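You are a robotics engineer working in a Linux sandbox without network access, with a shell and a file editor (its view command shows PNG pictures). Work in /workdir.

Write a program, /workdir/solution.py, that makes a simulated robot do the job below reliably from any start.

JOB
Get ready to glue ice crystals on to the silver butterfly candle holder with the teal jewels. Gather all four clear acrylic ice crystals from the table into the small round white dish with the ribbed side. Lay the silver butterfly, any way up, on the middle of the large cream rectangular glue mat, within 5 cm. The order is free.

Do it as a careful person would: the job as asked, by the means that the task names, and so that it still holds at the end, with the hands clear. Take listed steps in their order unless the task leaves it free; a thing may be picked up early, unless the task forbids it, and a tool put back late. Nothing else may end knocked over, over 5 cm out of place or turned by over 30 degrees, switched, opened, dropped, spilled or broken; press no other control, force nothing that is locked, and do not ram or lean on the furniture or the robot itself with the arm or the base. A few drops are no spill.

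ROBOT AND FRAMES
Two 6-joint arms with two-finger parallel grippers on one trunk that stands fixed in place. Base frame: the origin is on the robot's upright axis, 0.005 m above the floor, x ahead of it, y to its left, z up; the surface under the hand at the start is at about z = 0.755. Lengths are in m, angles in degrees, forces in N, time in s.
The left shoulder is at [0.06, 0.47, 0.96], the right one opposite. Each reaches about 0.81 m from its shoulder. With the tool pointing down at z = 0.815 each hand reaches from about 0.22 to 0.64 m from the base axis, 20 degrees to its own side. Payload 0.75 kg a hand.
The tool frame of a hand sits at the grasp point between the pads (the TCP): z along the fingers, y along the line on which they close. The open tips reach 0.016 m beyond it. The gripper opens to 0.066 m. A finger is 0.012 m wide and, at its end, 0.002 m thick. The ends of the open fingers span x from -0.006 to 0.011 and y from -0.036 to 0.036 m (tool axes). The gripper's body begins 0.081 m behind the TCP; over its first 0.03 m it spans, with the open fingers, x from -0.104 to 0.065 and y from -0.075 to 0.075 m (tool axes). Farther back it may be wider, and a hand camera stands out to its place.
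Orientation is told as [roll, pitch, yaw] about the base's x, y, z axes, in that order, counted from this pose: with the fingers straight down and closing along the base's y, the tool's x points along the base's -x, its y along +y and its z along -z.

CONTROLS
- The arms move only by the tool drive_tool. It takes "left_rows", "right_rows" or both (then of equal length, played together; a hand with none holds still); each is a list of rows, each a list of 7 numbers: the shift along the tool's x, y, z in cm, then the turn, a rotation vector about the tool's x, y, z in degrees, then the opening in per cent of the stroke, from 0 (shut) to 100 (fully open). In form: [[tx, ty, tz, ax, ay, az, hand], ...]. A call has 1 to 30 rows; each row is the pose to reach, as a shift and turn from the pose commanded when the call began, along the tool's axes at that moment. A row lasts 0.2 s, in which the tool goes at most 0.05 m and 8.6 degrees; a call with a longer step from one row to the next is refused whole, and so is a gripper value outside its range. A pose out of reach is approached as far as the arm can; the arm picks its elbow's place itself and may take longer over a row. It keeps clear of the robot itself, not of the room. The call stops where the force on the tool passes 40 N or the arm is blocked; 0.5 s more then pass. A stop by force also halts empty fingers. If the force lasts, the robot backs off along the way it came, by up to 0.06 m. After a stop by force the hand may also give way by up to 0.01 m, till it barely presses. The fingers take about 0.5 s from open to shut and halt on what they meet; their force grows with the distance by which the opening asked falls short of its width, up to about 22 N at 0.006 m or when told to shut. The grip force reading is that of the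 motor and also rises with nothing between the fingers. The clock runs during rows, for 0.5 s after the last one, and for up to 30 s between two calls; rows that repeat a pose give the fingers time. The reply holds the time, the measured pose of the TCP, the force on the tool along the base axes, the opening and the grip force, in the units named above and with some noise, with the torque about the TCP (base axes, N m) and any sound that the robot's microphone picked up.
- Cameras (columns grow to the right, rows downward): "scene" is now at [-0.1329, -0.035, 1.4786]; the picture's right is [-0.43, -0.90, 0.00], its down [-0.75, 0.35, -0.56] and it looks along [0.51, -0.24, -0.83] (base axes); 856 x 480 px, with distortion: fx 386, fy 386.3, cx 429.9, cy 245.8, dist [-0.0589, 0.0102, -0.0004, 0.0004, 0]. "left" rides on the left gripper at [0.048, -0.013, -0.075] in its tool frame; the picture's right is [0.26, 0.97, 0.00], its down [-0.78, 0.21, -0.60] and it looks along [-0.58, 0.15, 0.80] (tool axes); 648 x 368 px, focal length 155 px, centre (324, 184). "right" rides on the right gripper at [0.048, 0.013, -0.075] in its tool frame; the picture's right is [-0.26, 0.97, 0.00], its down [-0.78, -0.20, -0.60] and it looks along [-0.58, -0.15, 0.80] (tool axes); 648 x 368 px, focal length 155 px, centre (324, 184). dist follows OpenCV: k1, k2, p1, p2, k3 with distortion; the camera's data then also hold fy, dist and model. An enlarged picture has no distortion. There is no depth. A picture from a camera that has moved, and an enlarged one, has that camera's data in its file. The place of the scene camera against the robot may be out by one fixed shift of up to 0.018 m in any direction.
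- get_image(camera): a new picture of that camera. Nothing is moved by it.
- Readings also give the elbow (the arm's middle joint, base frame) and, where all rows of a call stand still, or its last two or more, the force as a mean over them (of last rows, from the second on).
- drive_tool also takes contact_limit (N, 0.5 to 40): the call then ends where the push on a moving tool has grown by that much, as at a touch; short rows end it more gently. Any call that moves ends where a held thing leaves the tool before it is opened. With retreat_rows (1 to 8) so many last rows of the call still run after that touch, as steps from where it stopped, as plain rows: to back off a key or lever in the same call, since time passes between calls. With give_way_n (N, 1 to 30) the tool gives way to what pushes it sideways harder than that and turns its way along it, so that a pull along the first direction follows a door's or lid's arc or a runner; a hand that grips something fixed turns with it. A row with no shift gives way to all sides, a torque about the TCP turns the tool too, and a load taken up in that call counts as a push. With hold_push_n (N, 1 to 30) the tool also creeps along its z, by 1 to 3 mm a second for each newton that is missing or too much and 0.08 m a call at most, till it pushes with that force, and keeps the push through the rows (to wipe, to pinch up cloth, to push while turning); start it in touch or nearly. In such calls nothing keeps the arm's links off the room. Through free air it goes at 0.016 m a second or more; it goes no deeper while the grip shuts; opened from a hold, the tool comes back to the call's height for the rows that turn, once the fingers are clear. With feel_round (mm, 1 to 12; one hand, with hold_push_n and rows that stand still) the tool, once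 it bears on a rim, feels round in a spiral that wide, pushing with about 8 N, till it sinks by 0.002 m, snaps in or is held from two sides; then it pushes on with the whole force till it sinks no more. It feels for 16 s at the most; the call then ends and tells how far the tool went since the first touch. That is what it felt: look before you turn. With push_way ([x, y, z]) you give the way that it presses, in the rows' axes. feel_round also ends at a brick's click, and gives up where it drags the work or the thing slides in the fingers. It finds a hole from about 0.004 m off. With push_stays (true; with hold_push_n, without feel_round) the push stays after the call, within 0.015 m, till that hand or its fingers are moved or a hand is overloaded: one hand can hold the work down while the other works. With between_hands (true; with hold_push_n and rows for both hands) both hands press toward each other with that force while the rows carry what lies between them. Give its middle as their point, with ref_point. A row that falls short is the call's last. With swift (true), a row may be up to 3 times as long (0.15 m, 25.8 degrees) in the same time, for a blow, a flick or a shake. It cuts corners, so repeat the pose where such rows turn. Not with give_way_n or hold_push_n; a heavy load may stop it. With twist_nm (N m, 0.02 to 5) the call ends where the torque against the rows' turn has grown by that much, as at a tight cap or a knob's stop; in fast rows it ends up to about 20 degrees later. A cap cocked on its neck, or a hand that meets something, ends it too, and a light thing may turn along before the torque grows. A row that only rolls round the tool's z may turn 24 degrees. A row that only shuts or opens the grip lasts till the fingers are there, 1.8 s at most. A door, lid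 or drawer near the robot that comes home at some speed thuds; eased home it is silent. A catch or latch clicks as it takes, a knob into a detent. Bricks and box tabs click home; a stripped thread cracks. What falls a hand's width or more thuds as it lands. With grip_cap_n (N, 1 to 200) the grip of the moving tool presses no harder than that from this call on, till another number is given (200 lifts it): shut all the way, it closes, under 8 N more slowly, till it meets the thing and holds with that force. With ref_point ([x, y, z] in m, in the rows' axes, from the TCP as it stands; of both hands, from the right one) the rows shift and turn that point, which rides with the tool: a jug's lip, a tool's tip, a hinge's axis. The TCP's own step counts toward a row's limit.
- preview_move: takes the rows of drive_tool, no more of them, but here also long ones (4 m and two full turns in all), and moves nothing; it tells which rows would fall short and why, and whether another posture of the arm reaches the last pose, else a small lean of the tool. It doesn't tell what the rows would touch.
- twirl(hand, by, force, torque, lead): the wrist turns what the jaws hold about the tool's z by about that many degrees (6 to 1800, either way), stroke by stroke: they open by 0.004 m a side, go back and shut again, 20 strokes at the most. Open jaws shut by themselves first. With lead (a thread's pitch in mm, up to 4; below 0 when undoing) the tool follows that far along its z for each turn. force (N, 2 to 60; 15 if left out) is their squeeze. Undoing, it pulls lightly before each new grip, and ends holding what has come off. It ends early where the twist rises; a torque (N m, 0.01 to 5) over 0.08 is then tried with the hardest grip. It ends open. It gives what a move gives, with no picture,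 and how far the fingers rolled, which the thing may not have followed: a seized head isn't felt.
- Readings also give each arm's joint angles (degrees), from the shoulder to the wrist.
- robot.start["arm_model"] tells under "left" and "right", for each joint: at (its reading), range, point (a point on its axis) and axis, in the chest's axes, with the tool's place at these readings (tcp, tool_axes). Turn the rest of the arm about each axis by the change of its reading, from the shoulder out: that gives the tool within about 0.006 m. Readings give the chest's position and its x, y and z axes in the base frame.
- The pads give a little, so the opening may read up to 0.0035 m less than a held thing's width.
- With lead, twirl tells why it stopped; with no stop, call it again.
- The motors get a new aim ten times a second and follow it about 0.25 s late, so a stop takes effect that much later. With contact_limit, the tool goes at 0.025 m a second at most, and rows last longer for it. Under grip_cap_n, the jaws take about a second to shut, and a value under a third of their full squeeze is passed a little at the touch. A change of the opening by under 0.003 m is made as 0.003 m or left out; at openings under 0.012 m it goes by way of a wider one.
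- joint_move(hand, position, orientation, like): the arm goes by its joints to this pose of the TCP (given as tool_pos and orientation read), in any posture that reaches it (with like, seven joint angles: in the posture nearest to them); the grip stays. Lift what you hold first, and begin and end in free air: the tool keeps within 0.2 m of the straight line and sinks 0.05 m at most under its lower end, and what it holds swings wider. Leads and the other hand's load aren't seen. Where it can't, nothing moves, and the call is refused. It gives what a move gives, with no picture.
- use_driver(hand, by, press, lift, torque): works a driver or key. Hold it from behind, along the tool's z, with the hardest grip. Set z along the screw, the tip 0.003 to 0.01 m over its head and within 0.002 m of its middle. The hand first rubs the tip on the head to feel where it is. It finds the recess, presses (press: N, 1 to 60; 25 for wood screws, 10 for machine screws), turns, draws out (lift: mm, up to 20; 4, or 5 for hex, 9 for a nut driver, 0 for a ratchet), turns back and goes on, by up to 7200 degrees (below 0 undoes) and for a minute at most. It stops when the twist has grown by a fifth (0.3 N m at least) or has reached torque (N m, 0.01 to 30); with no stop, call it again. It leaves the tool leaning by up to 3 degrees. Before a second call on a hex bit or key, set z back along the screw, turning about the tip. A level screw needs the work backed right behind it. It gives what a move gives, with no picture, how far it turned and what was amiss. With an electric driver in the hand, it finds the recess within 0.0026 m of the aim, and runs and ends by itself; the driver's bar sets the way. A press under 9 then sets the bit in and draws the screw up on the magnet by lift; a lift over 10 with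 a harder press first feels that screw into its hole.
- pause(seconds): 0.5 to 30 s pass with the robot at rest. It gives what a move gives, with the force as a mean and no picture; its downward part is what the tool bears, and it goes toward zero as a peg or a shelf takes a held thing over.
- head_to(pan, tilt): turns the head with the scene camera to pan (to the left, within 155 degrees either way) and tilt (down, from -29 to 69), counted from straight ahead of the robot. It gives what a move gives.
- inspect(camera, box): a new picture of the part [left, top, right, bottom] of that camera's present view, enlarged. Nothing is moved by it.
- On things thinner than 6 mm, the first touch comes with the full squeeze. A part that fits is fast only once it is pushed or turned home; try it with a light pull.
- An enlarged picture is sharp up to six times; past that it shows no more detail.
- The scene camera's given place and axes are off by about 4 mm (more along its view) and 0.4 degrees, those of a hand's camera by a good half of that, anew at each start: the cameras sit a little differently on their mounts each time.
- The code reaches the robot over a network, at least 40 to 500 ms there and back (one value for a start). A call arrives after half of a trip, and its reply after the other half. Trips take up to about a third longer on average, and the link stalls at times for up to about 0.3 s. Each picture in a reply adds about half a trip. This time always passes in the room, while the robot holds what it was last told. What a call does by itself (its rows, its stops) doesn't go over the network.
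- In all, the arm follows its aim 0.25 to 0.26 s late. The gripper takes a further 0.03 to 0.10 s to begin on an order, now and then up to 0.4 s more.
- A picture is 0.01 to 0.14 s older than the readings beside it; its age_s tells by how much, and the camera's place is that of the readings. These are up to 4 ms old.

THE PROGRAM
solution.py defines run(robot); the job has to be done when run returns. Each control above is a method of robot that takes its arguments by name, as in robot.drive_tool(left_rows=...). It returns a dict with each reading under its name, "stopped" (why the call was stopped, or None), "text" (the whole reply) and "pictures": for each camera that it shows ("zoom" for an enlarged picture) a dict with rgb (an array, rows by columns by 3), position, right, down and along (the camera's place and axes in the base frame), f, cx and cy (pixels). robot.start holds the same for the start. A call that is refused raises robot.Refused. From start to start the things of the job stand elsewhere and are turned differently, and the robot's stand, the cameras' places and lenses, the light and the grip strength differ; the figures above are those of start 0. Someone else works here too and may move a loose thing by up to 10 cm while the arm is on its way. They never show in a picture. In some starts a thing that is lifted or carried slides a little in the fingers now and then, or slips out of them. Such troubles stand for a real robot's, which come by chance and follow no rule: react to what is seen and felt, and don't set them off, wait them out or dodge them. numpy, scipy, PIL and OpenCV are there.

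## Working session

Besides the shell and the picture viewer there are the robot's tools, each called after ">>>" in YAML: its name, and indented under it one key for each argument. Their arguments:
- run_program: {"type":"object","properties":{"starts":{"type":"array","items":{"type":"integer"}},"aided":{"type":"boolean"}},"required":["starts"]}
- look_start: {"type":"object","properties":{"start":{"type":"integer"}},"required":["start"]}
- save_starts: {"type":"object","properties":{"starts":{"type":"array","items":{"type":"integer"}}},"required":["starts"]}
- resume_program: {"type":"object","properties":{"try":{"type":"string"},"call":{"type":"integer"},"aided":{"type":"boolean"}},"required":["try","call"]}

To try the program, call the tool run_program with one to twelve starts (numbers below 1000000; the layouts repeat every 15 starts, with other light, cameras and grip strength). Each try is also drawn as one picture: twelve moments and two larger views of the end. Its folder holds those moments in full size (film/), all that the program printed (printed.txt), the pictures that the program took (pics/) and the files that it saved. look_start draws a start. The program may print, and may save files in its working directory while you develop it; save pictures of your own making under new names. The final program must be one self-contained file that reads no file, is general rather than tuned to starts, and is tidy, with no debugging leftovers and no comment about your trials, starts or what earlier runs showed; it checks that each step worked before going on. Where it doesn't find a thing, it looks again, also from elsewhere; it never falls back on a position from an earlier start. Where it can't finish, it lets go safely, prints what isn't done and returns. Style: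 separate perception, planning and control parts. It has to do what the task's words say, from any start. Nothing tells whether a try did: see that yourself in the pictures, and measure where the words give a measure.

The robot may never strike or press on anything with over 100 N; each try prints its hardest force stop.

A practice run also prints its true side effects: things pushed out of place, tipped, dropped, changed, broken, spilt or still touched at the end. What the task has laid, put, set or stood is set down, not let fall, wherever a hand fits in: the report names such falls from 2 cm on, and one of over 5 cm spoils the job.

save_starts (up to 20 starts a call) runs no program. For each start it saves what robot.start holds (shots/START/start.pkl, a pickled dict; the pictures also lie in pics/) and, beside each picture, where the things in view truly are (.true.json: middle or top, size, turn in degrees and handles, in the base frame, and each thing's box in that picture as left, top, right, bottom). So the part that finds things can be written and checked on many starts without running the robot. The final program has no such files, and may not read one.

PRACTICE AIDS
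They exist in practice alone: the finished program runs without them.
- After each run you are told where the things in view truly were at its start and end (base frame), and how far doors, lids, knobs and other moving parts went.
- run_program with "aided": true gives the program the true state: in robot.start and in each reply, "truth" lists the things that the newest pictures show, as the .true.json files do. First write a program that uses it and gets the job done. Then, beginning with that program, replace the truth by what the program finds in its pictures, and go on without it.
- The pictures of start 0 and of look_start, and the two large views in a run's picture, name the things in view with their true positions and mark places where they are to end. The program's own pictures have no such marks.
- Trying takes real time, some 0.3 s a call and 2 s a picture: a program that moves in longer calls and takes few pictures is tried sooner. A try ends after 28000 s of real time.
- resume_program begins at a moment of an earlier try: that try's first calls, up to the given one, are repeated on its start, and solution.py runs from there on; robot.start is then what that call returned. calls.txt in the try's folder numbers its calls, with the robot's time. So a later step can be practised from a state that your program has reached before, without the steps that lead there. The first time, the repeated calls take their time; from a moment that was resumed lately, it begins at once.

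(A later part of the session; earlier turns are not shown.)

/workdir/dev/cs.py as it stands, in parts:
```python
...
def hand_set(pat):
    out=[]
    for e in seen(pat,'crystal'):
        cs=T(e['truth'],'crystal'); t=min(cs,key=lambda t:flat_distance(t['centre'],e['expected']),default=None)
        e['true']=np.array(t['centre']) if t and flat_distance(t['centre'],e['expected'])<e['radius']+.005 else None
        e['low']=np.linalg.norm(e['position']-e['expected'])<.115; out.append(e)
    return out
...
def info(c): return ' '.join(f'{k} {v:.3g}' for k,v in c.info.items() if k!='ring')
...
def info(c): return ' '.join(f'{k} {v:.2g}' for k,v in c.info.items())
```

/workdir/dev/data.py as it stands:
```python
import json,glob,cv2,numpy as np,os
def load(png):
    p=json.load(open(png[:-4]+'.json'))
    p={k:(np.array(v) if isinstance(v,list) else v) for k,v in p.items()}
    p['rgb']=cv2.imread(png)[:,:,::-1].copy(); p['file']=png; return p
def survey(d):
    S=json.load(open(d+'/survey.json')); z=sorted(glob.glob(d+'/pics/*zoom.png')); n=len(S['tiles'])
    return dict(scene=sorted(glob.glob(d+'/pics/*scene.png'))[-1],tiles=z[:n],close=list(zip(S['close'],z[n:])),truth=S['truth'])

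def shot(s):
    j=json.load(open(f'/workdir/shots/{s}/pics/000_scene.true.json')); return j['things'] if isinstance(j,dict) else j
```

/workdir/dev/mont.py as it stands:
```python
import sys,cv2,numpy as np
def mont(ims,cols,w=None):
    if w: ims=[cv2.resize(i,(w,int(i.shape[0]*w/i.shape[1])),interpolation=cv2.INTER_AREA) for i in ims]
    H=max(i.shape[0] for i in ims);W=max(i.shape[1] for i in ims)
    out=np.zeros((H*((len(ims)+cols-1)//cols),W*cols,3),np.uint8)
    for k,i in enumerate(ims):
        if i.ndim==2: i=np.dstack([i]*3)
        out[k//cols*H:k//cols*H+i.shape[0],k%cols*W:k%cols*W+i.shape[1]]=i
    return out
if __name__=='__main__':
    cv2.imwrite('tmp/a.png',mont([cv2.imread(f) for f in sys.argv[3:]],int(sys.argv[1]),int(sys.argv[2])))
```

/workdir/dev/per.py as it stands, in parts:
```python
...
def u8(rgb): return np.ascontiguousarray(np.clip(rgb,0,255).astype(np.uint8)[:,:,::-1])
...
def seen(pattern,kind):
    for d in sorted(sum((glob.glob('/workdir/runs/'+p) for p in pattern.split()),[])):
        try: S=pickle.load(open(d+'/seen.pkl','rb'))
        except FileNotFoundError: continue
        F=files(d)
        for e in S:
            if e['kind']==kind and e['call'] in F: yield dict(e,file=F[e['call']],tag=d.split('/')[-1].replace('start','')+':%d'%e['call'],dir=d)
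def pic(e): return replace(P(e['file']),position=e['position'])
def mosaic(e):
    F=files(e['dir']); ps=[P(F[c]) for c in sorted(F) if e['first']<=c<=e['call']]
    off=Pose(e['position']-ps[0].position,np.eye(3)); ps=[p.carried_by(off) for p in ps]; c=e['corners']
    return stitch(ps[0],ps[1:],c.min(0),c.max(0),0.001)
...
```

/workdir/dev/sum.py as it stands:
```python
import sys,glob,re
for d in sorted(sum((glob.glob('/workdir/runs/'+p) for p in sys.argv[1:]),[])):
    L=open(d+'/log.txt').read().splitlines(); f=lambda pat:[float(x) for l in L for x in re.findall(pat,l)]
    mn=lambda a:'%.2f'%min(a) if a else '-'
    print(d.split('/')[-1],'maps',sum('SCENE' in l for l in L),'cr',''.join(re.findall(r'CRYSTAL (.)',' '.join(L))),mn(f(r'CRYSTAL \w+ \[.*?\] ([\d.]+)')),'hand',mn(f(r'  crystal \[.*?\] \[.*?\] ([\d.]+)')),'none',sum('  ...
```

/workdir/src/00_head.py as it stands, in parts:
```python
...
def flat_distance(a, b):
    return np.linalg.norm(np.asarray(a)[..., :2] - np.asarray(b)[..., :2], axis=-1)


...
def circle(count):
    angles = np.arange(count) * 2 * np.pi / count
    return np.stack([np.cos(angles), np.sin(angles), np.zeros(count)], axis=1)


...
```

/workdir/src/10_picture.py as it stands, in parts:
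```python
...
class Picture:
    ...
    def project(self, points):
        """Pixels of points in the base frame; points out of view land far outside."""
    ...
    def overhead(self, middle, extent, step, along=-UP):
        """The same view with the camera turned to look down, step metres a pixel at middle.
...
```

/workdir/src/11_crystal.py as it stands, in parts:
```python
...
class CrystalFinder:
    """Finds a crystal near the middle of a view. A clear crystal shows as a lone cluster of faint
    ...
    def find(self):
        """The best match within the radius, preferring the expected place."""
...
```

>>> run_program:
  starts: [107,108,109,110,111,112,113,114,115,116,117,118]

```text
start 107: the program ran to its end; ended at 385 s after 243 calls; force stops 0; side effects: none; picture: runs/017_start107/film.png
truly, at the start (base frame, m): acrylic ice crystal middle [0.351, 0.261, 0.776], turned 145.0 degrees; bead dish top [0.432, 0.048, 0.776], turned -93.0 degrees; acrylic ice crystal middle [0.388, 0.347, 0.776], turned -163.0 degrees; acrylic ice crystal middle [0.308, 0.082, 0.776], turned 172.0 degrees; acrylic ice crystal middle [0.28, 0.164, 0.776], turned -13.0 degrees; jewelled butterfly candle holder middle [0.607, 0.06, 0.787], turned 155.0 degrees; silicone glue mat middle [0.341, -0.185, 0.769], turned 71.0 degrees; bead dish middle [0.432, 0.048, 0.791], turned -93.0 degrees; seven-stone rhinestone strip middle [0.515, 0.348, 0.77], turned -85.0 degrees; tweezers leg middle [0.546, 0.24, 0.773], turned to -0.0 degrees (shut 0.0, open 4.0); tweezers middle [0.553, 0.236, 0.773], turned 8.0 degrees; wax gem picker middle [0.565, 0.272, 0.772], turned -3.0 degrees; hot glue stick middle [0.611, -0.317, 0.88], turned -89.0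 degrees; spare rhinestone sheet middle [0.565, 0.352, 0.769], turned -85.0 degrees; hot glue stick middle [0.65, -0.192, 0.772], turned -89.0 degrees; teaspoon middle [0.574, 0.437, 0.776], turned -1.0 degrees
truly, at the end (base frame, m): acrylic ice crystal middle [0.434, 0.041, 0.789], turned 90.0 degrees; bead dish top [0.43, 0.044, 0.776], turned -97.0 degrees; acrylic ice crystal middle [0.417, 0.059, 0.784], turned 132.0 degrees; acrylic ice crystal middle [0.426, 0.047, 0.799], turned 131.0 degrees; acrylic ice crystal middle [0.445, 0.025, 0.784], turned -55.0 degrees; jewelled butterfly candle holder middle [0.337, -0.208, 0.788], turned 117.0 degrees; silicone glue mat middle [0.341, -0.185, 0.769], turned 71.0 degrees
truly, parts that move: tweezers leg turns from 0 (shut) to 4 (open) degrees: -0 at the start, -0 to -0 on the way, -0 at the end; glue gun trigger slides from 0 (shut) to 8 (open) mm: -0 at the start, -0 to -0 on the way, -0 at the end
Done: the crystals are in the dish and the butterfly lies on the mat.

start 108: the program ran to its end; ended at 662 s after 410 calls; force stops 0; side effects: none; picture: runs/017_start108/film.png
truly, at the start (base frame, m): acrylic ice crystal middle [0.348, 0.3, 0.769], turned -38.0 degrees; bead dish top [0.456, 0.216, 0.769], turned 171.0 degrees; acrylic ice crystal middle [0.466, 0.433, 0.769], turned 20.0 degrees; acrylic ice crystal middle [0.257, 0.3, 0.769], turned 99.0 degrees; acrylic ice crystal middle [0.358, 0.202, 0.769], turned 63.0 degrees; jewelled butterfly candle holder middle [0.629, 0.148, 0.78], turned 157.0 degrees; silicone glue mat middle [0.458, -0.148, 0.762], turned 77.0 degrees; bead dish middle [0.456, 0.216, 0.784], turned 171.0 degrees; tweezers middle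 [0.568, 0.321, 0.766], turned 10.0 degrees; tweezers leg middle [0.561, 0.325, 0.766], turned to -0.0 degrees (shut 0.0, open 4.0); large rhinestone sheet middle [0.61, 0.244, 0.762], turned -69.0 degrees; wax gem picker middle [0.579, 0.357, 0.765], turned -1.0 degrees; seven-stone rhinestone strip middle [0.525, 0.431, 0.763], turned -83.0 degrees; hot glue stick middle [0.651, -0.229, 0.873], turned -87.0 degrees; seven-stone rhinestone strip middle [0.545, 0.433, 0.763], turned -83.0 degrees; seven-stone rhinestone strip middle [0.564, 0.436, 0.763], turned -83.0 degrees
truly, at the end (base frame, m): acrylic ice crystal middle [0.453, 0.224, 0.777], turned -76.0 degrees; bead dish top [0.463, 0.213, 0.769], turned 177.0 degrees; acrylic ice crystal middle [0.482, 0.197, 0.777], turned -44.0 degrees; acrylic ice crystal middle [0.467, 0.217, 0.783], turned 156.0 degrees; acrylic ice crystal middle [0.457, 0.197, 0.777], turned 64.0 degrees; jewelled butterfly candle holder middle [0.461, -0.144, 0.781], turned 128.0 degrees; silicone glue mat middle [0.458, -0.148, 0.762], turned 77.0 degrees
truly, parts that move: tweezers leg turns from 0 (shut) to 4 (open) degrees: -0 at the start, -0 to -0 on the way, -0 at the end; glue gun trigger slides from 0 (shut) to 8 (open) mm: -0 at the start, -0 to -0 on the way, -0 at the end
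Done: the crystals are in the dish and the butterfly lies on the mat.

start 109: the program ran to its end; ended at 384 s after 268 calls; force stops 0; side effects: none; picture: runs/017_start109/film.png
truly, at the start (base frame, m): acrylic ice crystal middle [0.329, 0.247, 0.76], turned -16.0 degrees; bead dish top [0.424, 0.196, 0.761], turned 100.0 degrees; acrylic ice crystal middle [0.426, 0.461, 0.76], turned 173.0 degrees; acrylic ice crystal middle [0.366, 0.398, 0.76], turned 23.0 degrees; acrylic ice crystal middle [0.263, 0.302, 0.76], turned 124.0 degrees; jewelled butterfly candle holder middle [0.588, 0.2, 0.771], turned 159.0 degrees; silicone glue mat middle [0.386, -0.063, 0.754], turned -164.0 degrees; bead dish middle [0.424, 0.196, 0.776], turned 100.0 degrees; tweezers leg middle [0.513, 0.374, 0.757], turned to -0.0 degrees (shut 0.0, open 4.0); tweezers middle [0.521, 0.371, 0.757], turned 12.0 degrees; wax gem picker middle [0.53, 0.407, 0.756], turned 1.0 degrees; hot glue stick middle [0.621, -0.176, 0.864], turned -85.0 degrees; spare rhinestone sheet middle [0.523, 0.487, 0.753], turned -81.0 degrees; large rhinestone sheet middle [0.565, 0.295, 0.753], turned -68.0 degrees; hot glue stick middle [0.65, -0.049, 0.756], turned -85.0 degrees; cordless glue gun middle [0.626, -0.234, 0.817], turned -85.0 degrees
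truly, at the end (base frame, m): acrylic ice crystal middle [0.419, 0.196, 0.768], turned -92.0 degrees; bead dish top [0.426, 0.181, 0.761], turned 92.0 degrees; acrylic ice crystal middle [0.441, 0.163, 0.768], turned 104.0 degrees; acrylic ice crystal middle [0.424, 0.165, 0.772], turned -90.0 degrees; acrylic ice crystal middle [0.424, 0.181, 0.781], turned 142.0 degrees; jewelled butterfly candle holder middle [0.38, -0.071, 0.773], turned 119.0 degrees; silicone glue mat middle [0.386, -0.063, 0.754], turned -164.0 degrees
truly, parts that move: tweezers leg turns from 0 (shut) to 4 (open) degrees: -0 at the start, -0 to -0 on the way, -0 at the end; glue gun trigger slides from 0 (shut) to 8 (open) mm: -0 at the start, -0 to -0 on the way, -0 at the end
Done: the crystals are in the dish and the butterfly lies on the mat.

start 110: the program ran to its end; ended at 418 s after 268 calls; force stops 0; side effects: none; picture: runs/017_start110/film.png
truly, at the start (base frame, m): acrylic ice crystal middle [0.432, 0.295, 0.776], turned 84.0 degrees; bead dish top [0.475, 0.17, 0.777], turned 0.0 degrees; acrylic ice crystal middle [0.317, 0.435, 0.776], turned 120.0 degrees; acrylic ice crystal middle [0.31, 0.301, 0.776], turned 57.0 degrees; acrylic ice crystal middle [0.292, 0.173, 0.776], turned -165.0 degrees; jewelled butterfly candle holder middle [0.632, 0.218, 0.787], turned 161.0 degrees; silicone glue mat middle [0.412, -0.103, 0.77], turned -20.0 degrees; bead dish middle [0.475, 0.17, 0.792], turned 0.0 degrees; seven-stone rhinestone strip middle [0.509, 0.493, 0.77], turned -79.0 degrees; tweezers leg middle [0.552, 0.39, 0.773], turned to -0.0 degrees (shut 0.0, open 4.0); spare rhinestone sheet middle [0.558, 0.503, 0.769], turned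 -79.0 degrees; wax gem picker middle [0.568, 0.423, 0.772], turned 3.0 degrees; tweezers middle [0.56, 0.386, 0.774], turned 14.0 degrees; teaspoon middle [0.558, 0.588, 0.776], turned 5.0 degrees; gift card middle [0.5, 0.692, 0.769], turned -80.0 degrees; large rhinestone sheet middle [0.607, 0.312, 0.769], turned -66.0 degrees
truly, at the end (base frame, m): acrylic ice crystal middle [0.462, 0.184, 0.784], turned 82.0 degrees; bead dish top [0.477, 0.174, 0.777], turned 0.0 degrees; acrylic ice crystal middle [0.494, 0.156, 0.784], turned 141.0 degrees; acrylic ice crystal middle [0.48, 0.173, 0.787], turned 99.0 degrees; acrylic ice crystal middle [0.5, 0.189, 0.788], turned 141.0 degrees; jewelled butterfly candle holder middle [0.415, -0.117, 0.789], turned 102.0 degrees; silicone glue mat middle [0.412, -0.103, 0.77], turned -20.0 degrees
truly, parts that move: tweezers leg turns from 0 (shut) to 4 (open) degrees: -0 at the start, -0 to -0 on the way, -0 at the end; glue gun trigger slides from 0 (shut) to 8 (open) mm: -0 at the start, -0 to -0 on the way, -0 at the end; glue gun switch slides from 0 (shut) to 7 (open) mm: 0 at the start, 0 to 0 on the way, 0 at the end
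Done: the crystals are in the dish and the butterfly lies on the mat.

start 111: the program ran to its end; ended at 411 s after 274 calls; force stops 0; side effects: none; picture: runs/017_start111/film.png
truly, at the start (base frame, m): acrylic ice crystal middle [0.363, 0.348, 0.763], turned 50.0 degrees; bead dish top [0.398, 0.19, 0.764], turned -75.0 degrees; acrylic ice crystal middle [0.317, 0.48, 0.763], turned -20.0 degrees; acrylic ice crystal middle [0.412, 0.372, 0.763], turned 76.0 degrees; acrylic ice crystal middle [0.277, 0.169, 0.763], turned 138.0 degrees; jewelled butterfly candle holder middle [0.601, 0.203, 0.774], turned 159.0 degrees; silicone glue mat middle [0.437, -0.103, 0.757], turned 109.0 degrees; bead dish middle [0.398, 0.19, 0.779], turned -75.0 degrees; tweezers leg middle [0.527, 0.378, 0.76], turned to -0.0 degrees (shut 0.0, open 4.0); tweezers middle [0.534, 0.374, 0.76], turned 12.0 degrees; wax gem picker middle [0.544, 0.411, 0.759], turned 1.0 degrees; spare rhinestone sheet middle [0.537, 0.491, 0.756], turned -81.0 degrees; large rhinestone sheet middle [0.579, 0.299, 0.756], turned -68.0 degrees; teaspoon middle [0.54, 0.576, 0.763], turned 3.0 degrees; hot glue stick middle [0.635, -0.172, 0.867], turned -85.0 degrees
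truly, at the end (base frame, m): acrylic ice crystal middle [0.422, 0.176, 0.776], turned 112.0 degrees; bead dish top [0.398, 0.185, 0.764], turned -77.0 degrees; acrylic ice crystal middle [0.398, 0.215, 0.774], turned -23.0 degrees; acrylic ice crystal middle [0.395, 0.191, 0.771], turned -30.0 degrees; acrylic ice crystal middle [0.409, 0.163, 0.771], turned 121.0 degrees; jewelled butterfly candle holder middle [0.43, -0.104, 0.776], turned 111.0 degrees; silicone glue mat middle [0.437, -0.103, 0.757], turned 109.0 degrees
truly, parts that move: tweezers leg turns from 0 (shut) to 4 (open) degrees: -0 at the start, -0 to -0 on the way, -0 at the end; glue gun trigger slides from 0 (shut) to 8 (open) mm: -0 at the start, -0 to -0 on the way, -0 at the end
Done: the crystals are in the dish and the butterfly lies on the mat.

start 112: the program ran to its end; ended at 429 s after 244 calls; force stops 0; side effects: none; picture: runs/017_start112/film.png
truly, at the start (base frame, m): acrylic ice crystal middle [0.32, 0.147, 0.774], turned 179.0 degrees; bead dish top [0.384, 0.068, 0.775], turned -155.0 degrees; acrylic ice crystal middle [0.355, 0.306, 0.774], turned -90.0 degrees; acrylic ice crystal middle [0.349, 0.359, 0.774], turned -35.0 degrees; acrylic ice crystal middle [0.243, 0.09, 0.774], turned -107.0 degrees; jewelled butterfly candle holder middle [0.601, 0.115, 0.785], turned 156.0 degrees; silicone glue mat middle [0.39, -0.203, 0.767], turned -83.0 degrees; bead dish middle [0.384, 0.068, 0.79], turned -155.0 degrees; hot glue stick middle [0.615, -0.262, 0.878], turned -88.0 degrees; seven-stone rhinestone strip middle [0.502, 0.4, 0.768], turned -84.0 degrees; tweezers leg middle [0.536, 0.293, 0.771], turned to -0.0 degrees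 (shut 0.0, open 4.0); wax gem picker middle [0.555, 0.326, 0.77], turned -2.0 degrees; hot glue stick middle [0.651, -0.136, 0.77], turned -88.0 degrees; tweezers middle [0.543, 0.29, 0.771], turned 9.0 degrees; spare rhinestone sheet middle [0.552, 0.406, 0.767], turned -84.0 degrees; glue gun trigger middle [0.617, -0.301, 0.843], slid to -0.0 (shut 0.0, open 0.008)
truly, at the end (base frame, m): acrylic ice crystal middle [0.402, 0.08, 0.783], turned 157.0 degrees; bead dish top [0.377, 0.071, 0.775], turned -160.0 degrees; acrylic ice crystal middle [0.375, 0.068, 0.782], turned -51.0 degrees; acrylic ice crystal middle [0.393, 0.051, 0.782], turned -44.0 degrees; acrylic ice crystal middle [0.37, 0.09, 0.786], turned -101.0 degrees; jewelled butterfly candle holder middle [0.37, -0.208, 0.787], turned 118.0 degrees; silicone glue mat middle [0.39, -0.204, 0.767], turned -83.0 degrees
truly, parts that move: tweezers leg turns from 0 (shut) to 4 (open) degrees: -0 at the start, -0 to -0 on the way, -0 at the end; glue gun trigger slides from 0 (shut) to 8 (open) mm: -0 at the start, -0 to -0 on the way, -0 at the end; glue gun switch slides from 0 (shut) to 7 (open) mm: 0 at the start, 0 to 0 on the way, 0 at the end
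Done: the crystals are in the dish and the butterfly lies on the mat.

start 113: the program ran to its end; ended at 361 s after 238 calls; force stops 0; side effects: none; picture: runs/017_start113/film.png
truly, at the start (base frame, m): acrylic ice crystal middle [0.482, 0.294, 0.767], turned -35.0 degrees; bead dish top [0.453, 0.009, 0.768], turned 111.0 degrees; acrylic ice crystal middle [0.57, 0.336, 0.767], turned 179.0 degrees; acrylic ice crystal middle [0.439, 0.251, 0.767], turned 87.0 degrees; acrylic ice crystal middle [0.396, 0.155, 0.767], turned 119.0 degrees; jewelled butterfly candle holder middle [0.685, 0.085, 0.779], turned 149.0 degrees; silicone glue mat middle [0.423, -0.197, 0.761], turned 152.0 degrees; bead dish middle [0.453, 0.009, 0.783], turned 111.0 degrees; hot glue stick middle [0.653, -0.29, 0.872], turned -95.0 degrees; glue gun trigger middle [0.65, -0.33, 0.837], slid to -0.0 (shut 0.0, open 0.008); cordless glue gun middle [0.648, -0.348, 0.824], turned -95.0 degrees; hot glue stick middle [0.543, -0.487, 0.766], turned -95.0 degrees; glue stick tray middle [0.555, -0.489, 0.769], turned -95.0 degrees; hot glue stick middle [0.554, -0.49, 0.766], turned -95.0 degrees; hot glue stick middle [0.566, -0.494, 0.766], turned -95.0 degrees; hot glue stick middle [0.704, -0.17, 0.764], turned -95.0 degrees
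truly, at the end (base frame, m): acrylic ice crystal middle [0.457, 0.025, 0.775], turned -66.0 degrees; bead dish top [0.456, 0.005, 0.768], turned 111.0 degrees; acrylic ice crystal middle [0.478, 0.007, 0.775], turned 156.0 degrees; acrylic ice crystal middle [0.473, -0.015, 0.775], turned 129.0 degrees; acrylic ice crystal middle [0.452, 0.0, 0.779], turned 152.0 degrees; jewelled butterfly candle holder middle [0.429, -0.186, 0.78], turned 130.0 degrees; silicone glue mat middle [0.423, -0.197, 0.761], turned 152.0 degrees
truly, parts that move: glue gun trigger slides from 0 (shut) to 8 (open) mm: -0 at the start, -0 to -0 on the way, -0 at the end; tweezers leg turns from 0 (shut) to 4 (open) degrees: -0 at the start, -0 to -0 on the way, -0 at the end
Done: the crystals are in the dish and the butterfly lies on the mat.

start 114: the program ran to its end; ended at 338 s after 242 calls; force stops 0; side effects: none; picture: runs/017_start114/film.png
truly, at the start (base frame, m): acrylic ice crystal middle [0.411, 0.235, 0.763], turned 103.0 degrees; bead dish top [0.39, 0.042, 0.764], turned -84.0 degrees; acrylic ice crystal middle [0.343, 0.214, 0.763], turned -89.0 degrees; acrylic ice crystal middle [0.3, 0.131, 0.763], turned -66.0 degrees; acrylic ice crystal middle [0.291, -0.019, 0.763], turned 94.0 degrees; jewelled butterfly candle holder middle [0.63, 0.061, 0.774], turned 150.0 degrees; silicone glue mat middle [0.401, -0.19, 0.756], turned -90.0 degrees; bead dish middle [0.39, 0.042, 0.779], turned -84.0 degrees; tweezers leg middle [0.585, 0.246, 0.76], turned to -0.0 degrees (shut 0.0, open 4.0); tweezers middle [0.592, 0.241, 0.76], turned 3.0 degrees; wax gem picker middle [0.607, 0.276, 0.759], turned -8.0 degrees; spare rhinestone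 sheet middle [0.613, 0.355, 0.756], turned -90.0 degrees; hot glue stick middle [0.603, -0.315, 0.867], turned -94.0 degrees; teaspoon middle [0.629, 0.439, 0.763], turned -6.0 degrees; large rhinestone sheet middle [0.624, 0.159, 0.756], turned -77.0 degrees; glue gun trigger middle [0.6, -0.354, 0.832], slid to -0.0 (shut 0.0, open 0.008)
truly, at the end (base frame, m): acrylic ice crystal middle [0.397, 0.034, 0.778], turned 150.0 degrees; bead dish top [0.392, 0.041, 0.764], turned -83.0 degrees; acrylic ice crystal middle [0.405, 0.056, 0.769], turned -51.0 degrees; acrylic ice crystal middle [0.381, 0.049, 0.771], turned -51.0 degrees; acrylic ice crystal middle [0.411, 0.025, 0.771], turned 134.0 degrees; jewelled butterfly candle holder middle [0.396, -0.184, 0.776], turned 121.0 degrees; silicone glue mat middle [0.401, -0.19, 0.756], turned -90.0 degrees
truly, parts that move: tweezers leg turns from 0 (shut) to 4 (open) degrees: -0 at the start, -0 to -0 on the way, -0 at the end; glue gun trigger slides from 0 (shut) to 8 (open) mm: -0 at the start, -0 to -0 on the way, -0 at the end
Done: the crystals are in the dish and the butterfly lies on the mat.

start 115: the program ran to its end; ended at 412 s after 252 calls; force stops 0; side effects: none; picture: runs/017_start115/film.png
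truly, at the start (base frame, m): acrylic ice crystal middle [0.445, 0.31, 0.767], turned -6.0 degrees; bead dish top [0.506, 0.196, 0.768], turned -10.0 degrees; acrylic ice crystal middle [0.349, 0.325, 0.767], turned 128.0 degrees; acrylic ice crystal middle [0.494, 0.292, 0.767], turned 8.0 degrees; acrylic ice crystal middle [0.403, 0.013, 0.767], turned 104.0 degrees; jewelled butterfly candle holder middle [0.68, 0.149, 0.778], turned 156.0 degrees; silicone glue mat middle [0.44, -0.156, 0.761], turned -127.0 degrees; bead dish middle [0.506, 0.196, 0.783], turned -10.0 degrees; tweezers middle [0.624, 0.324, 0.764], turned 9.0 degrees; tweezers leg middle [0.617, 0.327, 0.764], turned to -0.0 degrees (shut 0.0, open 4.0)
truly, at the end (base frame, m): acrylic ice crystal middle [0.495, 0.197, 0.775], turned -35.0 degrees; bead dish top [0.504, 0.193, 0.768], turned -10.0 degrees; acrylic ice crystal middle [0.497, 0.223, 0.777], turned 169.0 degrees; acrylic ice crystal middle [0.502, 0.174, 0.778], turned -84.0 degrees; acrylic ice crystal middle [0.524, 0.181, 0.775], turned 155.0 degrees; jewelled butterfly candle holder middle [0.429, -0.151, 0.78], turned 117.0 degrees; silicone glue mat middle [0.44, -0.156, 0.761], turned -127.0 degrees
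truly, parts that move: tweezers leg turns from 0 (shut) to 4 (open) degrees: -0 at the start, -0 to -0 on the way, -0 at the end; glue gun trigger slides from 0 (shut) to 8 (open) mm: -0 at the start, -0 to -0 on the way, -0 at the end
Done: the crystals are in the dish and the butterfly lies on the mat.

start 116: the program ran to its end; ended at 426 s after 282 calls; force stops 0; side effects: none; picture: runs/017_start116/film.png
truly, at the start (base frame, m): acrylic ice crystal middle [0.745, -0.498, 0.766], turned -178.0 degrees; bead dish top [0.574, -0.506, 0.767], turned 68.0 degrees; acrylic ice crystal middle [0.667, -0.469, 0.766], turned 145.0 degrees; acrylic ice crystal middle [0.547, -0.397, 0.766], turned -117.0 degrees; acrylic ice crystal middle [0.46, -0.538, 0.766], turned 131.0 degrees; jewelled butterfly candle holder middle [0.744, -0.716, 0.778], turned 114.0 degrees; silicone glue mat middle [0.426, -0.788, 0.76], turned 172.0 degrees; bead dish middle [0.574, -0.506, 0.782], turned 68.0 degrees
truly, at the end (base frame, m): acrylic ice crystal middle [0.599, -0.532, 0.774], turned 164.0 degrees; acrylic ice crystal middle [0.614, -0.511, 0.774], turned -180.0 degrees; acrylic ice crystal middle [0.589, -0.515, 0.781], turned 170.0 degrees; jewelled butterfly candle holder middle [0.421, -0.803, 0.779], turned 57.0 degrees; silicone glue mat middle [0.426, -0.788, 0.76], turned 172.0 degrees
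truly, parts that move: tweezers leg turns from 0 (shut) to 4 (open) degrees: -0 at the start, -0 to -0 on the way, -0 at the end
Done: the crystals are in the dish and the butterfly lies on the mat.

start 117: the program ran to its end; ended at 453 s after 250 calls; force stops 0; side effects: none; picture: runs/017_start117/film.png
truly, at the start (base frame, m): acrylic ice crystal middle [0.476, -0.025, 0.763], turned 170.0 degrees; bead dish top [0.429, -0.273, 0.764], turned 165.0 degrees; acrylic ice crystal middle [0.411, 0.039, 0.763], turned -51.0 degrees; acrylic ice crystal middle [0.428, -0.169, 0.763], turned 29.0 degrees; acrylic ice crystal middle [0.294, -0.065, 0.763], turned -176.0 degrees; jewelled butterfly candle holder middle [0.613, -0.215, 0.774], turned 150.0 degrees; silicone glue mat middle [0.356, -0.507, 0.756], turned 36.0 degrees; tweezers leg middle [0.566, -0.031, 0.76], turned to -0.0 degrees (shut 0.0, open 4.0); wax gem picker middle [0.587, -0.001, 0.759], turned -8.0 degrees; spare rhinestone sheet middle [0.592, 0.079, 0.756], turned -90.0 degrees; large rhinestone sheet middle [0.605, -0.117, 0.756], turned -76.0 degrees; bead dish middle [0.429, -0.273, 0.779], turned 165.0 degrees; teaspoon middle [0.607, 0.163, 0.763], turned -6.0 degrees; gift card middle [0.569, 0.276, 0.756], turned -91.0 degrees; gem tray middle [0.721, -0.024, 0.761], turned -94.0 degrees; rubber stamp middle [0.691, 0.228, 0.788], turned -84.0 degrees
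truly, at the end (base frame, m): acrylic ice crystal middle [0.425, -0.284, 0.771], turned 163.0 degrees; bead dish top [0.441, -0.279, 0.764], turned 161.0 degrees; acrylic ice crystal middle [0.464, -0.283, 0.774], turned -158.0 degrees; acrylic ice crystal middle [0.453, -0.263, 0.771], turned 27.0 degrees; acrylic ice crystal middle [0.44, -0.282, 0.78], turned -160.0 degrees; jewelled butterfly candle holder middle [0.375, -0.52, 0.776], turned -162.0 degrees; silicone glue mat middle [0.356, -0.507, 0.756], turned 36.0 degrees
truly, parts that move: tweezers leg turns from 0 (shut) to 4 (open) degrees: -0 at the start, -0 to -0 on the way, -0 at the end; lamp arm turns from -60 (shut) to 60 (open) degrees: 0 at the start, 0 to 0 on the way, 0 at the end
Done: the crystals are in the dish and the butterfly lies on the mat.

start 118: the program ran to its end; ended at 350 s after 263 calls; force stops 0; side effects: none; picture: runs/017_start118/film.png
truly, at the start (base frame, m): acrylic ice crystal middle [0.368, 0.28, 0.765], turned 123.0 degrees; bead dish top [0.387, 0.143, 0.766], turned -85.0 degrees; acrylic ice crystal middle [0.305, 0.245, 0.765], turned 19.0 degrees; acrylic ice crystal middle [0.361, 0.337, 0.765], turned -114.0 degrees; acrylic ice crystal middle [0.309, 0.148, 0.765], turned 124.0 degrees; jewelled butterfly candle holder middle [0.602, 0.154, 0.776], turned 157.0 degrees; silicone glue mat middle [0.374, -0.144, 0.759], turned 45.0 degrees; bead dish middle [0.387, 0.143, 0.781], turned -85.0 degrees; tweezers middle [0.541, 0.327, 0.763], turned 10.0 degrees; large rhinestone sheet middle [0.583, 0.25, 0.758], turned -69.0 degrees; hot glue stick middle [0.624, -0.223, 0.869], turned -87.0 degrees; tweezers leg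 middle [0.534, 0.331, 0.762], turned to -0.0 degrees (shut 0.0, open 4.0); wax gem picker middle [0.551, 0.363, 0.761], turned -1.0 degrees; glue gun trigger middle [0.626, -0.262, 0.834], slid to -0.0 (shut 0.0, open 0.008); cordless glue gun middle [0.627, -0.281, 0.822], turned -87.0 degrees; seven-stone rhinestone strip middle [0.497, 0.437, 0.759], turned -83.0 degrees
truly, at the end (base frame, m): acrylic ice crystal middle [0.381, 0.155, 0.773], turned 109.0 degrees; bead dish top [0.387, 0.138, 0.766], turned -83.0 degrees; acrylic ice crystal middle [0.386, 0.115, 0.776], turned -72.0 degrees; acrylic ice crystal middle [0.388, 0.138, 0.779], turned 141.0 degrees; acrylic ice crystal middle [0.403, 0.12, 0.773], turned 86.0 degrees; jewelled butterfly candle holder middle [0.382, -0.148, 0.778], turned 118.0 degrees; silicone glue mat middle [0.374, -0.144, 0.759], turned 45.0 degrees
truly, parts that move: tweezers leg turns from 0 (shut) to 4 (open) degrees: -0 at the start, -0 to -0 on the way, -0 at the end; glue gun trigger slides from 0 (shut) to 8 (open) mm: -0 at the start, -0 to -0 on the way, -0 at the end; lamp arm turns from -60 (shut) to 60 (open) degrees: 0 at the start, 0 to 0 on the way, 0 at the end
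Done: the crystals are in the dish and the butterfly lies on the mat.
```

```bash
cd /workdir && python3 dev/sum.py '017_*'; grep -E "SCENE|  dish|  c " runs/017_start116/log.txt | cut -c1-110; grep -E "CRYSTAL|  c " runs/017_start108/log.txt | cut -c1-150; python3 - <<'E'
import sys; sys.path.insert(0,'dev')
from per import *
ims=[]
e=list(seen('017_start116','scene'))[-1]; v=mosaic(e); ims.append(u8(v.overhead(np.array([.6,-.54,.77]),.24,.0006).rgb))
e=list(seen('017_start116','dish'))[-1]; ims.append(u8(pic(e).rgb)[:,124:524])
e=list(seen('017_start108','scene'))[0]; v=mosaic(e); ims.append(u8(v.overhead(np.array([.28,.3,.77]),.24,.0006).rgb))
cv2.imwrite('tmp/m.png',mont(ims,3))
E
```

```text
017_start107 maps 3 cr llll 0.98 hand 0.86 none 0 dish 1.07 bf 18.91 w [17, 19, 18, 19, 2] off [371, 24] text 0
017_start108 maps 10 cr llllllllll 0.00 hand 0.57 none 6 dish 1.12 bf 16.68 w [19, 17, 19, 20, 1] off [350, 5] text 0
017_start109 maps 3 cr llll 0.97 hand 0.89 none 0 dish 1.19 bf 18.88 w [19, 18, 20, 17, 2] off [333, 8] text 0
017_start110 maps 3 cr llll 1.09 hand 0.63 none 0 dish 1.13 bf 21.06 w [19, 18, 16, 20, 2] off [392, 13] text 0
017_start111 maps 3 cr llll 0.92 hand 0.80 none 0 dish 1.20 bf 21.55 w [17, 20, 17, 19, 1] off [348, 11] text 0
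017_start112 maps 3 cr llll 1.04 hand 0.83 none 0 dish 1.12 bf 18.22 w [20, 19, 18, 17, 2] off [394, 24] text 0
017_start113 maps 3 cr llll 1.02 hand 0.65 none 0 dish 1.03 bf 14.24 w [20, 17, 19, 17, 1] off [388, 11] text 0
017_start114 maps 3 cr llll 1.05 hand 0.91 none 0 dish 1.21 bf 14.11 w [17, 20, 18, 19, 1] off [348, 11] text 0
017_start115 maps 3 cr llll 1.06 hand 0.69 none 0 dish 1.23 bf 19.20 w [17, 18, 20, 19, 2] off [390, 14] text 0
017_start116 maps 7 cr rrrrN 0.67 hand 0.67 none 0 dish 1.23 bf 21.77 w [19, 19, 18, 19, 1] off [336, 11] text 0
017_start117 maps 3 cr rrrr 0.95 hand 0.71 none 0 dish 1.23 bf 19.18 w [19, 17, 18, 17, 1] off [387, 20] text 0
017_start118 maps 3 cr llll 0.94 hand 0.95 none 0 dish 1.23 bf 21.06 w [20, 18, 19, 19, 1] off [374, 6] text 0
[19 17] SCENE [1554 1698] dish (array([ 0.5855, -0.5111,  0.8028]), 0.94, '') mat (array([ 0.4349, -0.8001,  0
[19 17]   c [ 0.5543 -0.3968  0.762 ] 1.24  out 0.861 leak 0.00014 busy 0.794 ring 0.0249 tint 0.0118 foreign 
[19 17]   c [ 0.678  -0.4713  0.762 ] 1.22  out 0.877 leak 0.000998 busy 0.735 ring 0.0228 tint 0.0105 foreign
[19 17]   c [ 0.7579 -0.4993  0.762 ] 1.08  out 0.855 leak 0.0544 busy 0.708 ring 0.0963 tint 0.00838 foreign 
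[19 17]   c [ 0.4683 -0.5436  0.762 ] 1.02  out 0.614 leak 0.0293 busy 0.826 ring 0.0211 tint 0.0145 foreign 1
[19 17]   c [ 0.6575 -1.1509  0.762 ] 0.61  out 0.332 leak 1.61e-07 busy 0.537 ring 0.000574 tint 0.00942 fore
[44 86]   dish [ 0.5782 -0.5088  0.8063] [ 0.4  0.1 -3.9] 1.23 
[76 124]   dish [ 0.5759 -0.5083  0.8066] [ 6.2  0.3 -1.8] 1.24 
[110 166]   dish [ 0.5793 -0.5077  0.8068] [ 2.2 -2.8 -2. ] 1.27 
[145 208]   dish [ 0.5838 -0.5104  0.8066] [ 3.3  0.8 -0.3] 1.23 
[174 231] SCENE [1574 1698] dish (array([ 0.5895, -0.5108,  0.8065]), 0.94, '') mat (array([ 0.4281, -0.7971, 
[174 231]   c [ 0.643  -1.1391  0.7658] 0.67  out 0.482 leak 0.0135 busy 0.592 ring 0.0421 tint 0.00367 foreig
[188 231] SCENE [1574 1698] dish (array([ 0.5896, -0.5109,  0.8064]), 0.94, '') mat (array([ 0.4281, -0.7971, 
[188 231]   c [ 0.643  -1.1391  0.7658] 0.64  out 0.436 leak 0.00231 busy 0.587 ring 0.0379 tint 0.00406 forei
[202 231] SCENE [1574 1698] dish (array([ 0.5894, -0.5108,  0.8066]), 0.94, '') mat (array([ 0.4281, -0.7971, 
[218 316] SCENE [1573 1676] dish (array([ 0.5895, -0.5108,  0.8065]), 0.94, '') mat (array([ 0.4226, -0.8012, 
[264 386] SCENE [1574 1698] dish (array([ 0.5896, -0.5109,  0.8064]), 0.94, '') mat (array([ 0.4281, -0.7941, 
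[280 406] SCENE [1573 1676] dish (array([ 0.5896, -0.5109,  0.8064]), 0.94, '') mat (array([ 0.4254, -0.8042, 
[20 15]   c [0.4709 0.4441 0.762 ] 1.30  out 0.955 leak 0.00189 busy 0.8 ring 0.0206 tint 0.0082 foreign 3.08e-18
[20 15]   c [0.3492 0.3087 0.762 ] 1.09  out 0.689 leak 0.000923 busy 0.709 ring 0.0154 tint 0.0163 foreign 0
[20 15]   c [0.2585 0.3094 0.762 ] 1.08  out 0.863 leak 0.00452 busy 0.601 ring 0.11 tint 0.0106 foreign -7.4e-17
[20 15]   c [0.3623 0.2079 0.762 ] 1.07  out 0.796 leak 0.0812 busy 0.641 ring 0.0753 tint 0.0132 foreign 1.23e-17
[20 15] CRYSTAL left [0.4709 0.4441 0.762 ] 1.2983726 0.0098
[57 93] CRYSTAL left [0.3443 0.2969 0.7672] 1.0853499 0.01
[99 141] CRYSTAL left [0.2553 0.2987 0.7673] 1.0844711 0.0726
[122 156]   c [0.2554 0.2993 0.7673] 1.12  out 0.903 leak 0.00561 busy 0.611 ring 0.114 tint 0.0103 foreign 0
[122 156]   c [0.3593 0.1973 0.7673] 1.06  out 0.772 leak 0.0315 busy 0.63 ring 0.0655 tint 0.0133 foreign -7.27e-20
[122 156] CRYSTAL left [0.2554 0.2993 0.7673] 1.1190872 0.0732
[145 206]   c [0.3593 0.1973 0.7673] 1.09  out 0.814 leak 0.00787 busy 0.637 ring 0.0888 tint 0.0133 foreign -6.77e-20
[145 206] CRYSTAL left [0.3593 0.1973 0.7673] 1.0917222 0.1525
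[284 458] CRYSTAL left [0.527  0.2444 0.7672] 0.0 1.0603
[288 499] CRYSTAL left [0.225  0.1905 0.7672] 0.0 0.1128
[292 505] CRYSTAL left [0.225  0.254  0.7672] 0.0 0.2285
[296 509] CRYSTAL left [0.225  0.127  0.7672] 0.0 0.2824
[300 515] CRYSTAL left [0.225  0.3175 0.7672] 0.0 0.2544
```

View /workdir/tmp/m.png

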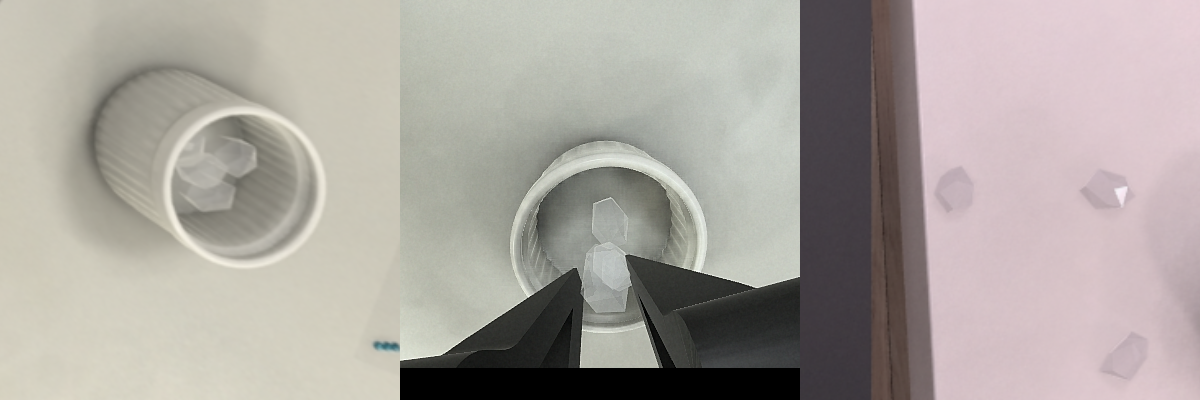

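```bash
cd /workdir && cat dev/e2.py dev/cs.py dev/e3.py; python3 - <<'E'
import sys; sys.path.insert(0,'dev')
from per import *
ims=[]
for e in seen('017_start108','crystal'):
    if flat_distance(e['expected'],[.257,.3])<.04:
        f=CrystalFinder(pic(e),e['expected'],e['radius']); c=f.find(); print(e['tag'],c.position,c.score,{k:round(v,3) for k,v in c.info.items()})
        im=u8(f.view.rgb); cv2.circle(im,tuple(f.view.project(c.position).astype(int)),3,(0,0,255)); 
        ims+= [cv2.resize(im,(300,300)),cv2.resize(np.uint8(np.dstack([f.busy,np.max(f.sides,0),f.foreign])*255),(300,300))]
e=list(seen('017_start116','scene'))[1]; v=mosaic(e); ims.append(u8(v.overhead(np.array([.643,-1.139,.77]),.3,.001).rgb))
cv2.imwrite('tmp/m.png',mont(ims,4))
E
```

```text
from cs import *
R=[]; t0=time.time(); sizes=set()
for e in hand_set(sys.argv[1]):
    p=pic(e); c=CrystalFinder(p,e['expected'],e['radius']).find()
    if e['true'] is None: print('false',e['tag'],'%.2f'%c.score,end='; '); continue
    t=min(T(e['truth'],'crystal'),key=lambda t:flat_distance(t['centre'],e['true'])); sizes.add(tuple(t['size']))
    err=np.linalg.norm(np.cross(unit(c.position-p.position),e['true']-p.position))
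    R.append((c.score,err,abs(np.degrees(wrap(2*(c.yaw-np.radians(t['yaw'])))/2)),tile(p,c.position,c,e['tag'][1:]+' %.2f e%.0f'%(c.score,err*1000))))
S=np.array([r[:3] for r in R]); print(len(R),time.time()-t0,sorted(sizes)[:12]); print(np.percentile(S,[0,1,5,25,50,75,95,100],axis=0).T)
cv2.imwrite('tmp/a.png',mont([r[3] for r in sorted(R,key=lambda r:r[0])[:30]+sorted(R,key=lambda r:-r[1])[:10]],10))
from per import *
import per,os
def hand_set(pat):
    out=[]
    for e in seen(pat,'crystal'):
        cs=T(e['truth'],'crystal'); t=min(cs,key=lambda t:flat_distance(t['centre'],e['expected']),default=None)
        e['true']=np.array(t['centre']) if t and flat_distance(t['centre'],e['expected'])<e['radius']+.005 else None
        e['low']=np.linalg.norm(e['position']-e['expected'])<.115; out.append(e)
    return out
def scene_set(pat,every=False):
    done=set()
    for e in seen(pat,'scene'):
        if e['dir'] in done and not every: continue
        done.add(e['dir']); f='/workdir/tmp/M%s.pkl'%e['tag']
        if not os.path.exists(f):
            v=mosaic(e); s=Scene(e['table']); s.read(v,False); d=lambda o:o and o.__dict__
            pickle.dump((dict(v.__dict__,rgb=np.float16(v.rgb)),d(s.dish),d(s.mat),d(s.butterfly)),open(f,'wb'))
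        v,d,m,b=pickle.load(open(f,'rb')); v=Picture(**dict(v,rgb=np.float32(v['rgb'])))
        s=Scene(e['table'],[],d and Dish(**d),m and Mat(**m),b and Butterfly(**b))
        tb=T(e['truth'],'jewelled'); td=[t.get('centre',t.get('top')) for t in e['truth'] if 'bead dish' in t['name']]
        off=(s.dish.rim-td[0]) if td and s.dish else np.zeros(3)
        yield e,v,s,[at_height(t['centre']+off,s.table+.007) for t in T(e['truth'],'crystal') if not td or flat_distance(t['centre'],td[0])>.05]
def tile(p,at,c,label,n=150,k=450,half=.036):
    v=p.facing(at,2*half,2*half/n) if abs(p.axes[2,2])<.9999 else p.overhead(at,2*half,2*half/n)
    l=np.log(v.rgb+2); im=u8(128+(l-np.median(l[n//4:-n//4,n//4:-n//4],(0,1)))*k)
    if c is not None:
        for u in v.project(c.info['ring'])[::2]: im[np.clip(int(u[1]+.5),0,n-1),np.clip(int(u[0]+.5),0,n-1)]=(0,0,255); cv2.circle(im,(int(u[0]+.5),int(u[1]+.5)),1,(0,0,255),-1)
    txt(im,label); return im
def info(c): return ' '.join(f'{k} {v:.3g}' for k,v in c.info.items() if k!='ring')
def hands():
    for f in sorted(glob.glob('/workdir/tmp/H[0-9]*.pkl')):
        for e in pickle.load(open(f,'rb')): yield e,Picture(**dict(e['view'],rgb=np.float32(e['view']['rgb'])))
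HARD='010_3:283 011_0:136 011_4:144 011_4:308 012_10:116 012_11:34 012_11:64 012_11:71 012_11:144 012_11:172 012_14:25 012_14:27 012_14:60 012_14:135 012_18:105 012_18:117 012_2:68 012_2:105 012_7:166 012_8:101'.split()
def tile(p,at,c,label,n=150,k=450,half=.036):
    v=p.facing(at,2*half,2*half/n); l=np.log(v.rgb+2); im=u8(128+(l-np.median(l[n//4:-n//4,n//4:-n//4],(0,1)))*k)
    if c is not None:
        S=v.axes[:2]@about_z(c.yaw)*CRYSTAL_RADII*n/2/half; S=S@S.T
        for d in circle(20)[:,:2]: u=v.project(c.position)+S@d/np.sqrt(d@S@d); cv2.circle(im,(int(u[0]+.5),int(u[1]+.5)),1,(0,0,255),-1)
    txt(im,label); return im
def info(c): return ' '.join(f'{k} {v:.2g}' for k,v in c.info.items())
from cs import *
A=[];B=[]
for e,v,s,tr in scene_set(sys.argv[1]):
    t0=time.time(); f=distinct([c for c in find_crystals(v,s.table+.007,s.read_room(v)) if not s.covered(v,c.position)]); o=[]
    for t in tr:
        c=best_of([c for c in f if flat_distance(c.position,t)<.02]); d=flat_distance(find_crystals.spots,c.position if c else t); o.append(('%.2f'%c.score if c else 'MISS')+'(#%d,%.0f)'%(d.argmin(),d.min()*1000))
        if not c or c.score<.7: c2=c or CrystalFinder(v,t,.012).find(); A.append(tile(v,t,c2,e['tag'][1:]+' %.2f'%c2.score))
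    F=[c for c in f if all(flat_distance(c.position,t)>.02 for t in tr)]
    B+=[(c.score,tile(v,c.position,c,'F'+e['tag'][1:]+' %.2f'%c.score),info(c)) for c in F[:3]]
    print(e['tag'],*o,'|',*['%.2f'%c.score for c in F],len(find_crystals.spots),'%.0fs'%(time.time()-t0))
B.sort(key=lambda b:-b[0]); [print(b[2]) for b in B[:4]]
cv2.imwrite('tmp/a.png',mont(A+[b[1] for b in B[:20]],10))
017_108:103 [0.2611 0.2975 0.7673] 0.42845893 {'out': 0.36, 'leak': 0.0, 'busy': 0.319, 'ring': 0.2, 'tint': 0.013, 'foreign': -0.0}
017_108:126 [0.2617 0.298  0.7673] 0.43425548 {'out': 0.369, 'leak': 0.006, 'busy': 0.267, 'ring': 0.176, 'tint': 0.012, 'foreign': 0.0}
017_108:304 [0.2602 0.299  0.7672] 0.792379 {'out': 0.584, 'leak': 0.0, 'busy': 0.44, 'ring': 0.117, 'tint': 0.015, 'foreign': -0.0}
017_108:306 [0.2594 0.2982 0.7672] 0.92424953 {'out': 0.622, 'leak': 0.0, 'busy': 0.585, 'ring': 0.032, 'tint': 0.011, 'foreign': 0.0}
017_108:323 [0.2587 0.2985 0.7667] 1.1359186 {'out': 0.805, 'leak': 0.0, 'busy': 0.488, 'ring': 0.003, 'tint': 0.015, 'foreign': 0.0}
```

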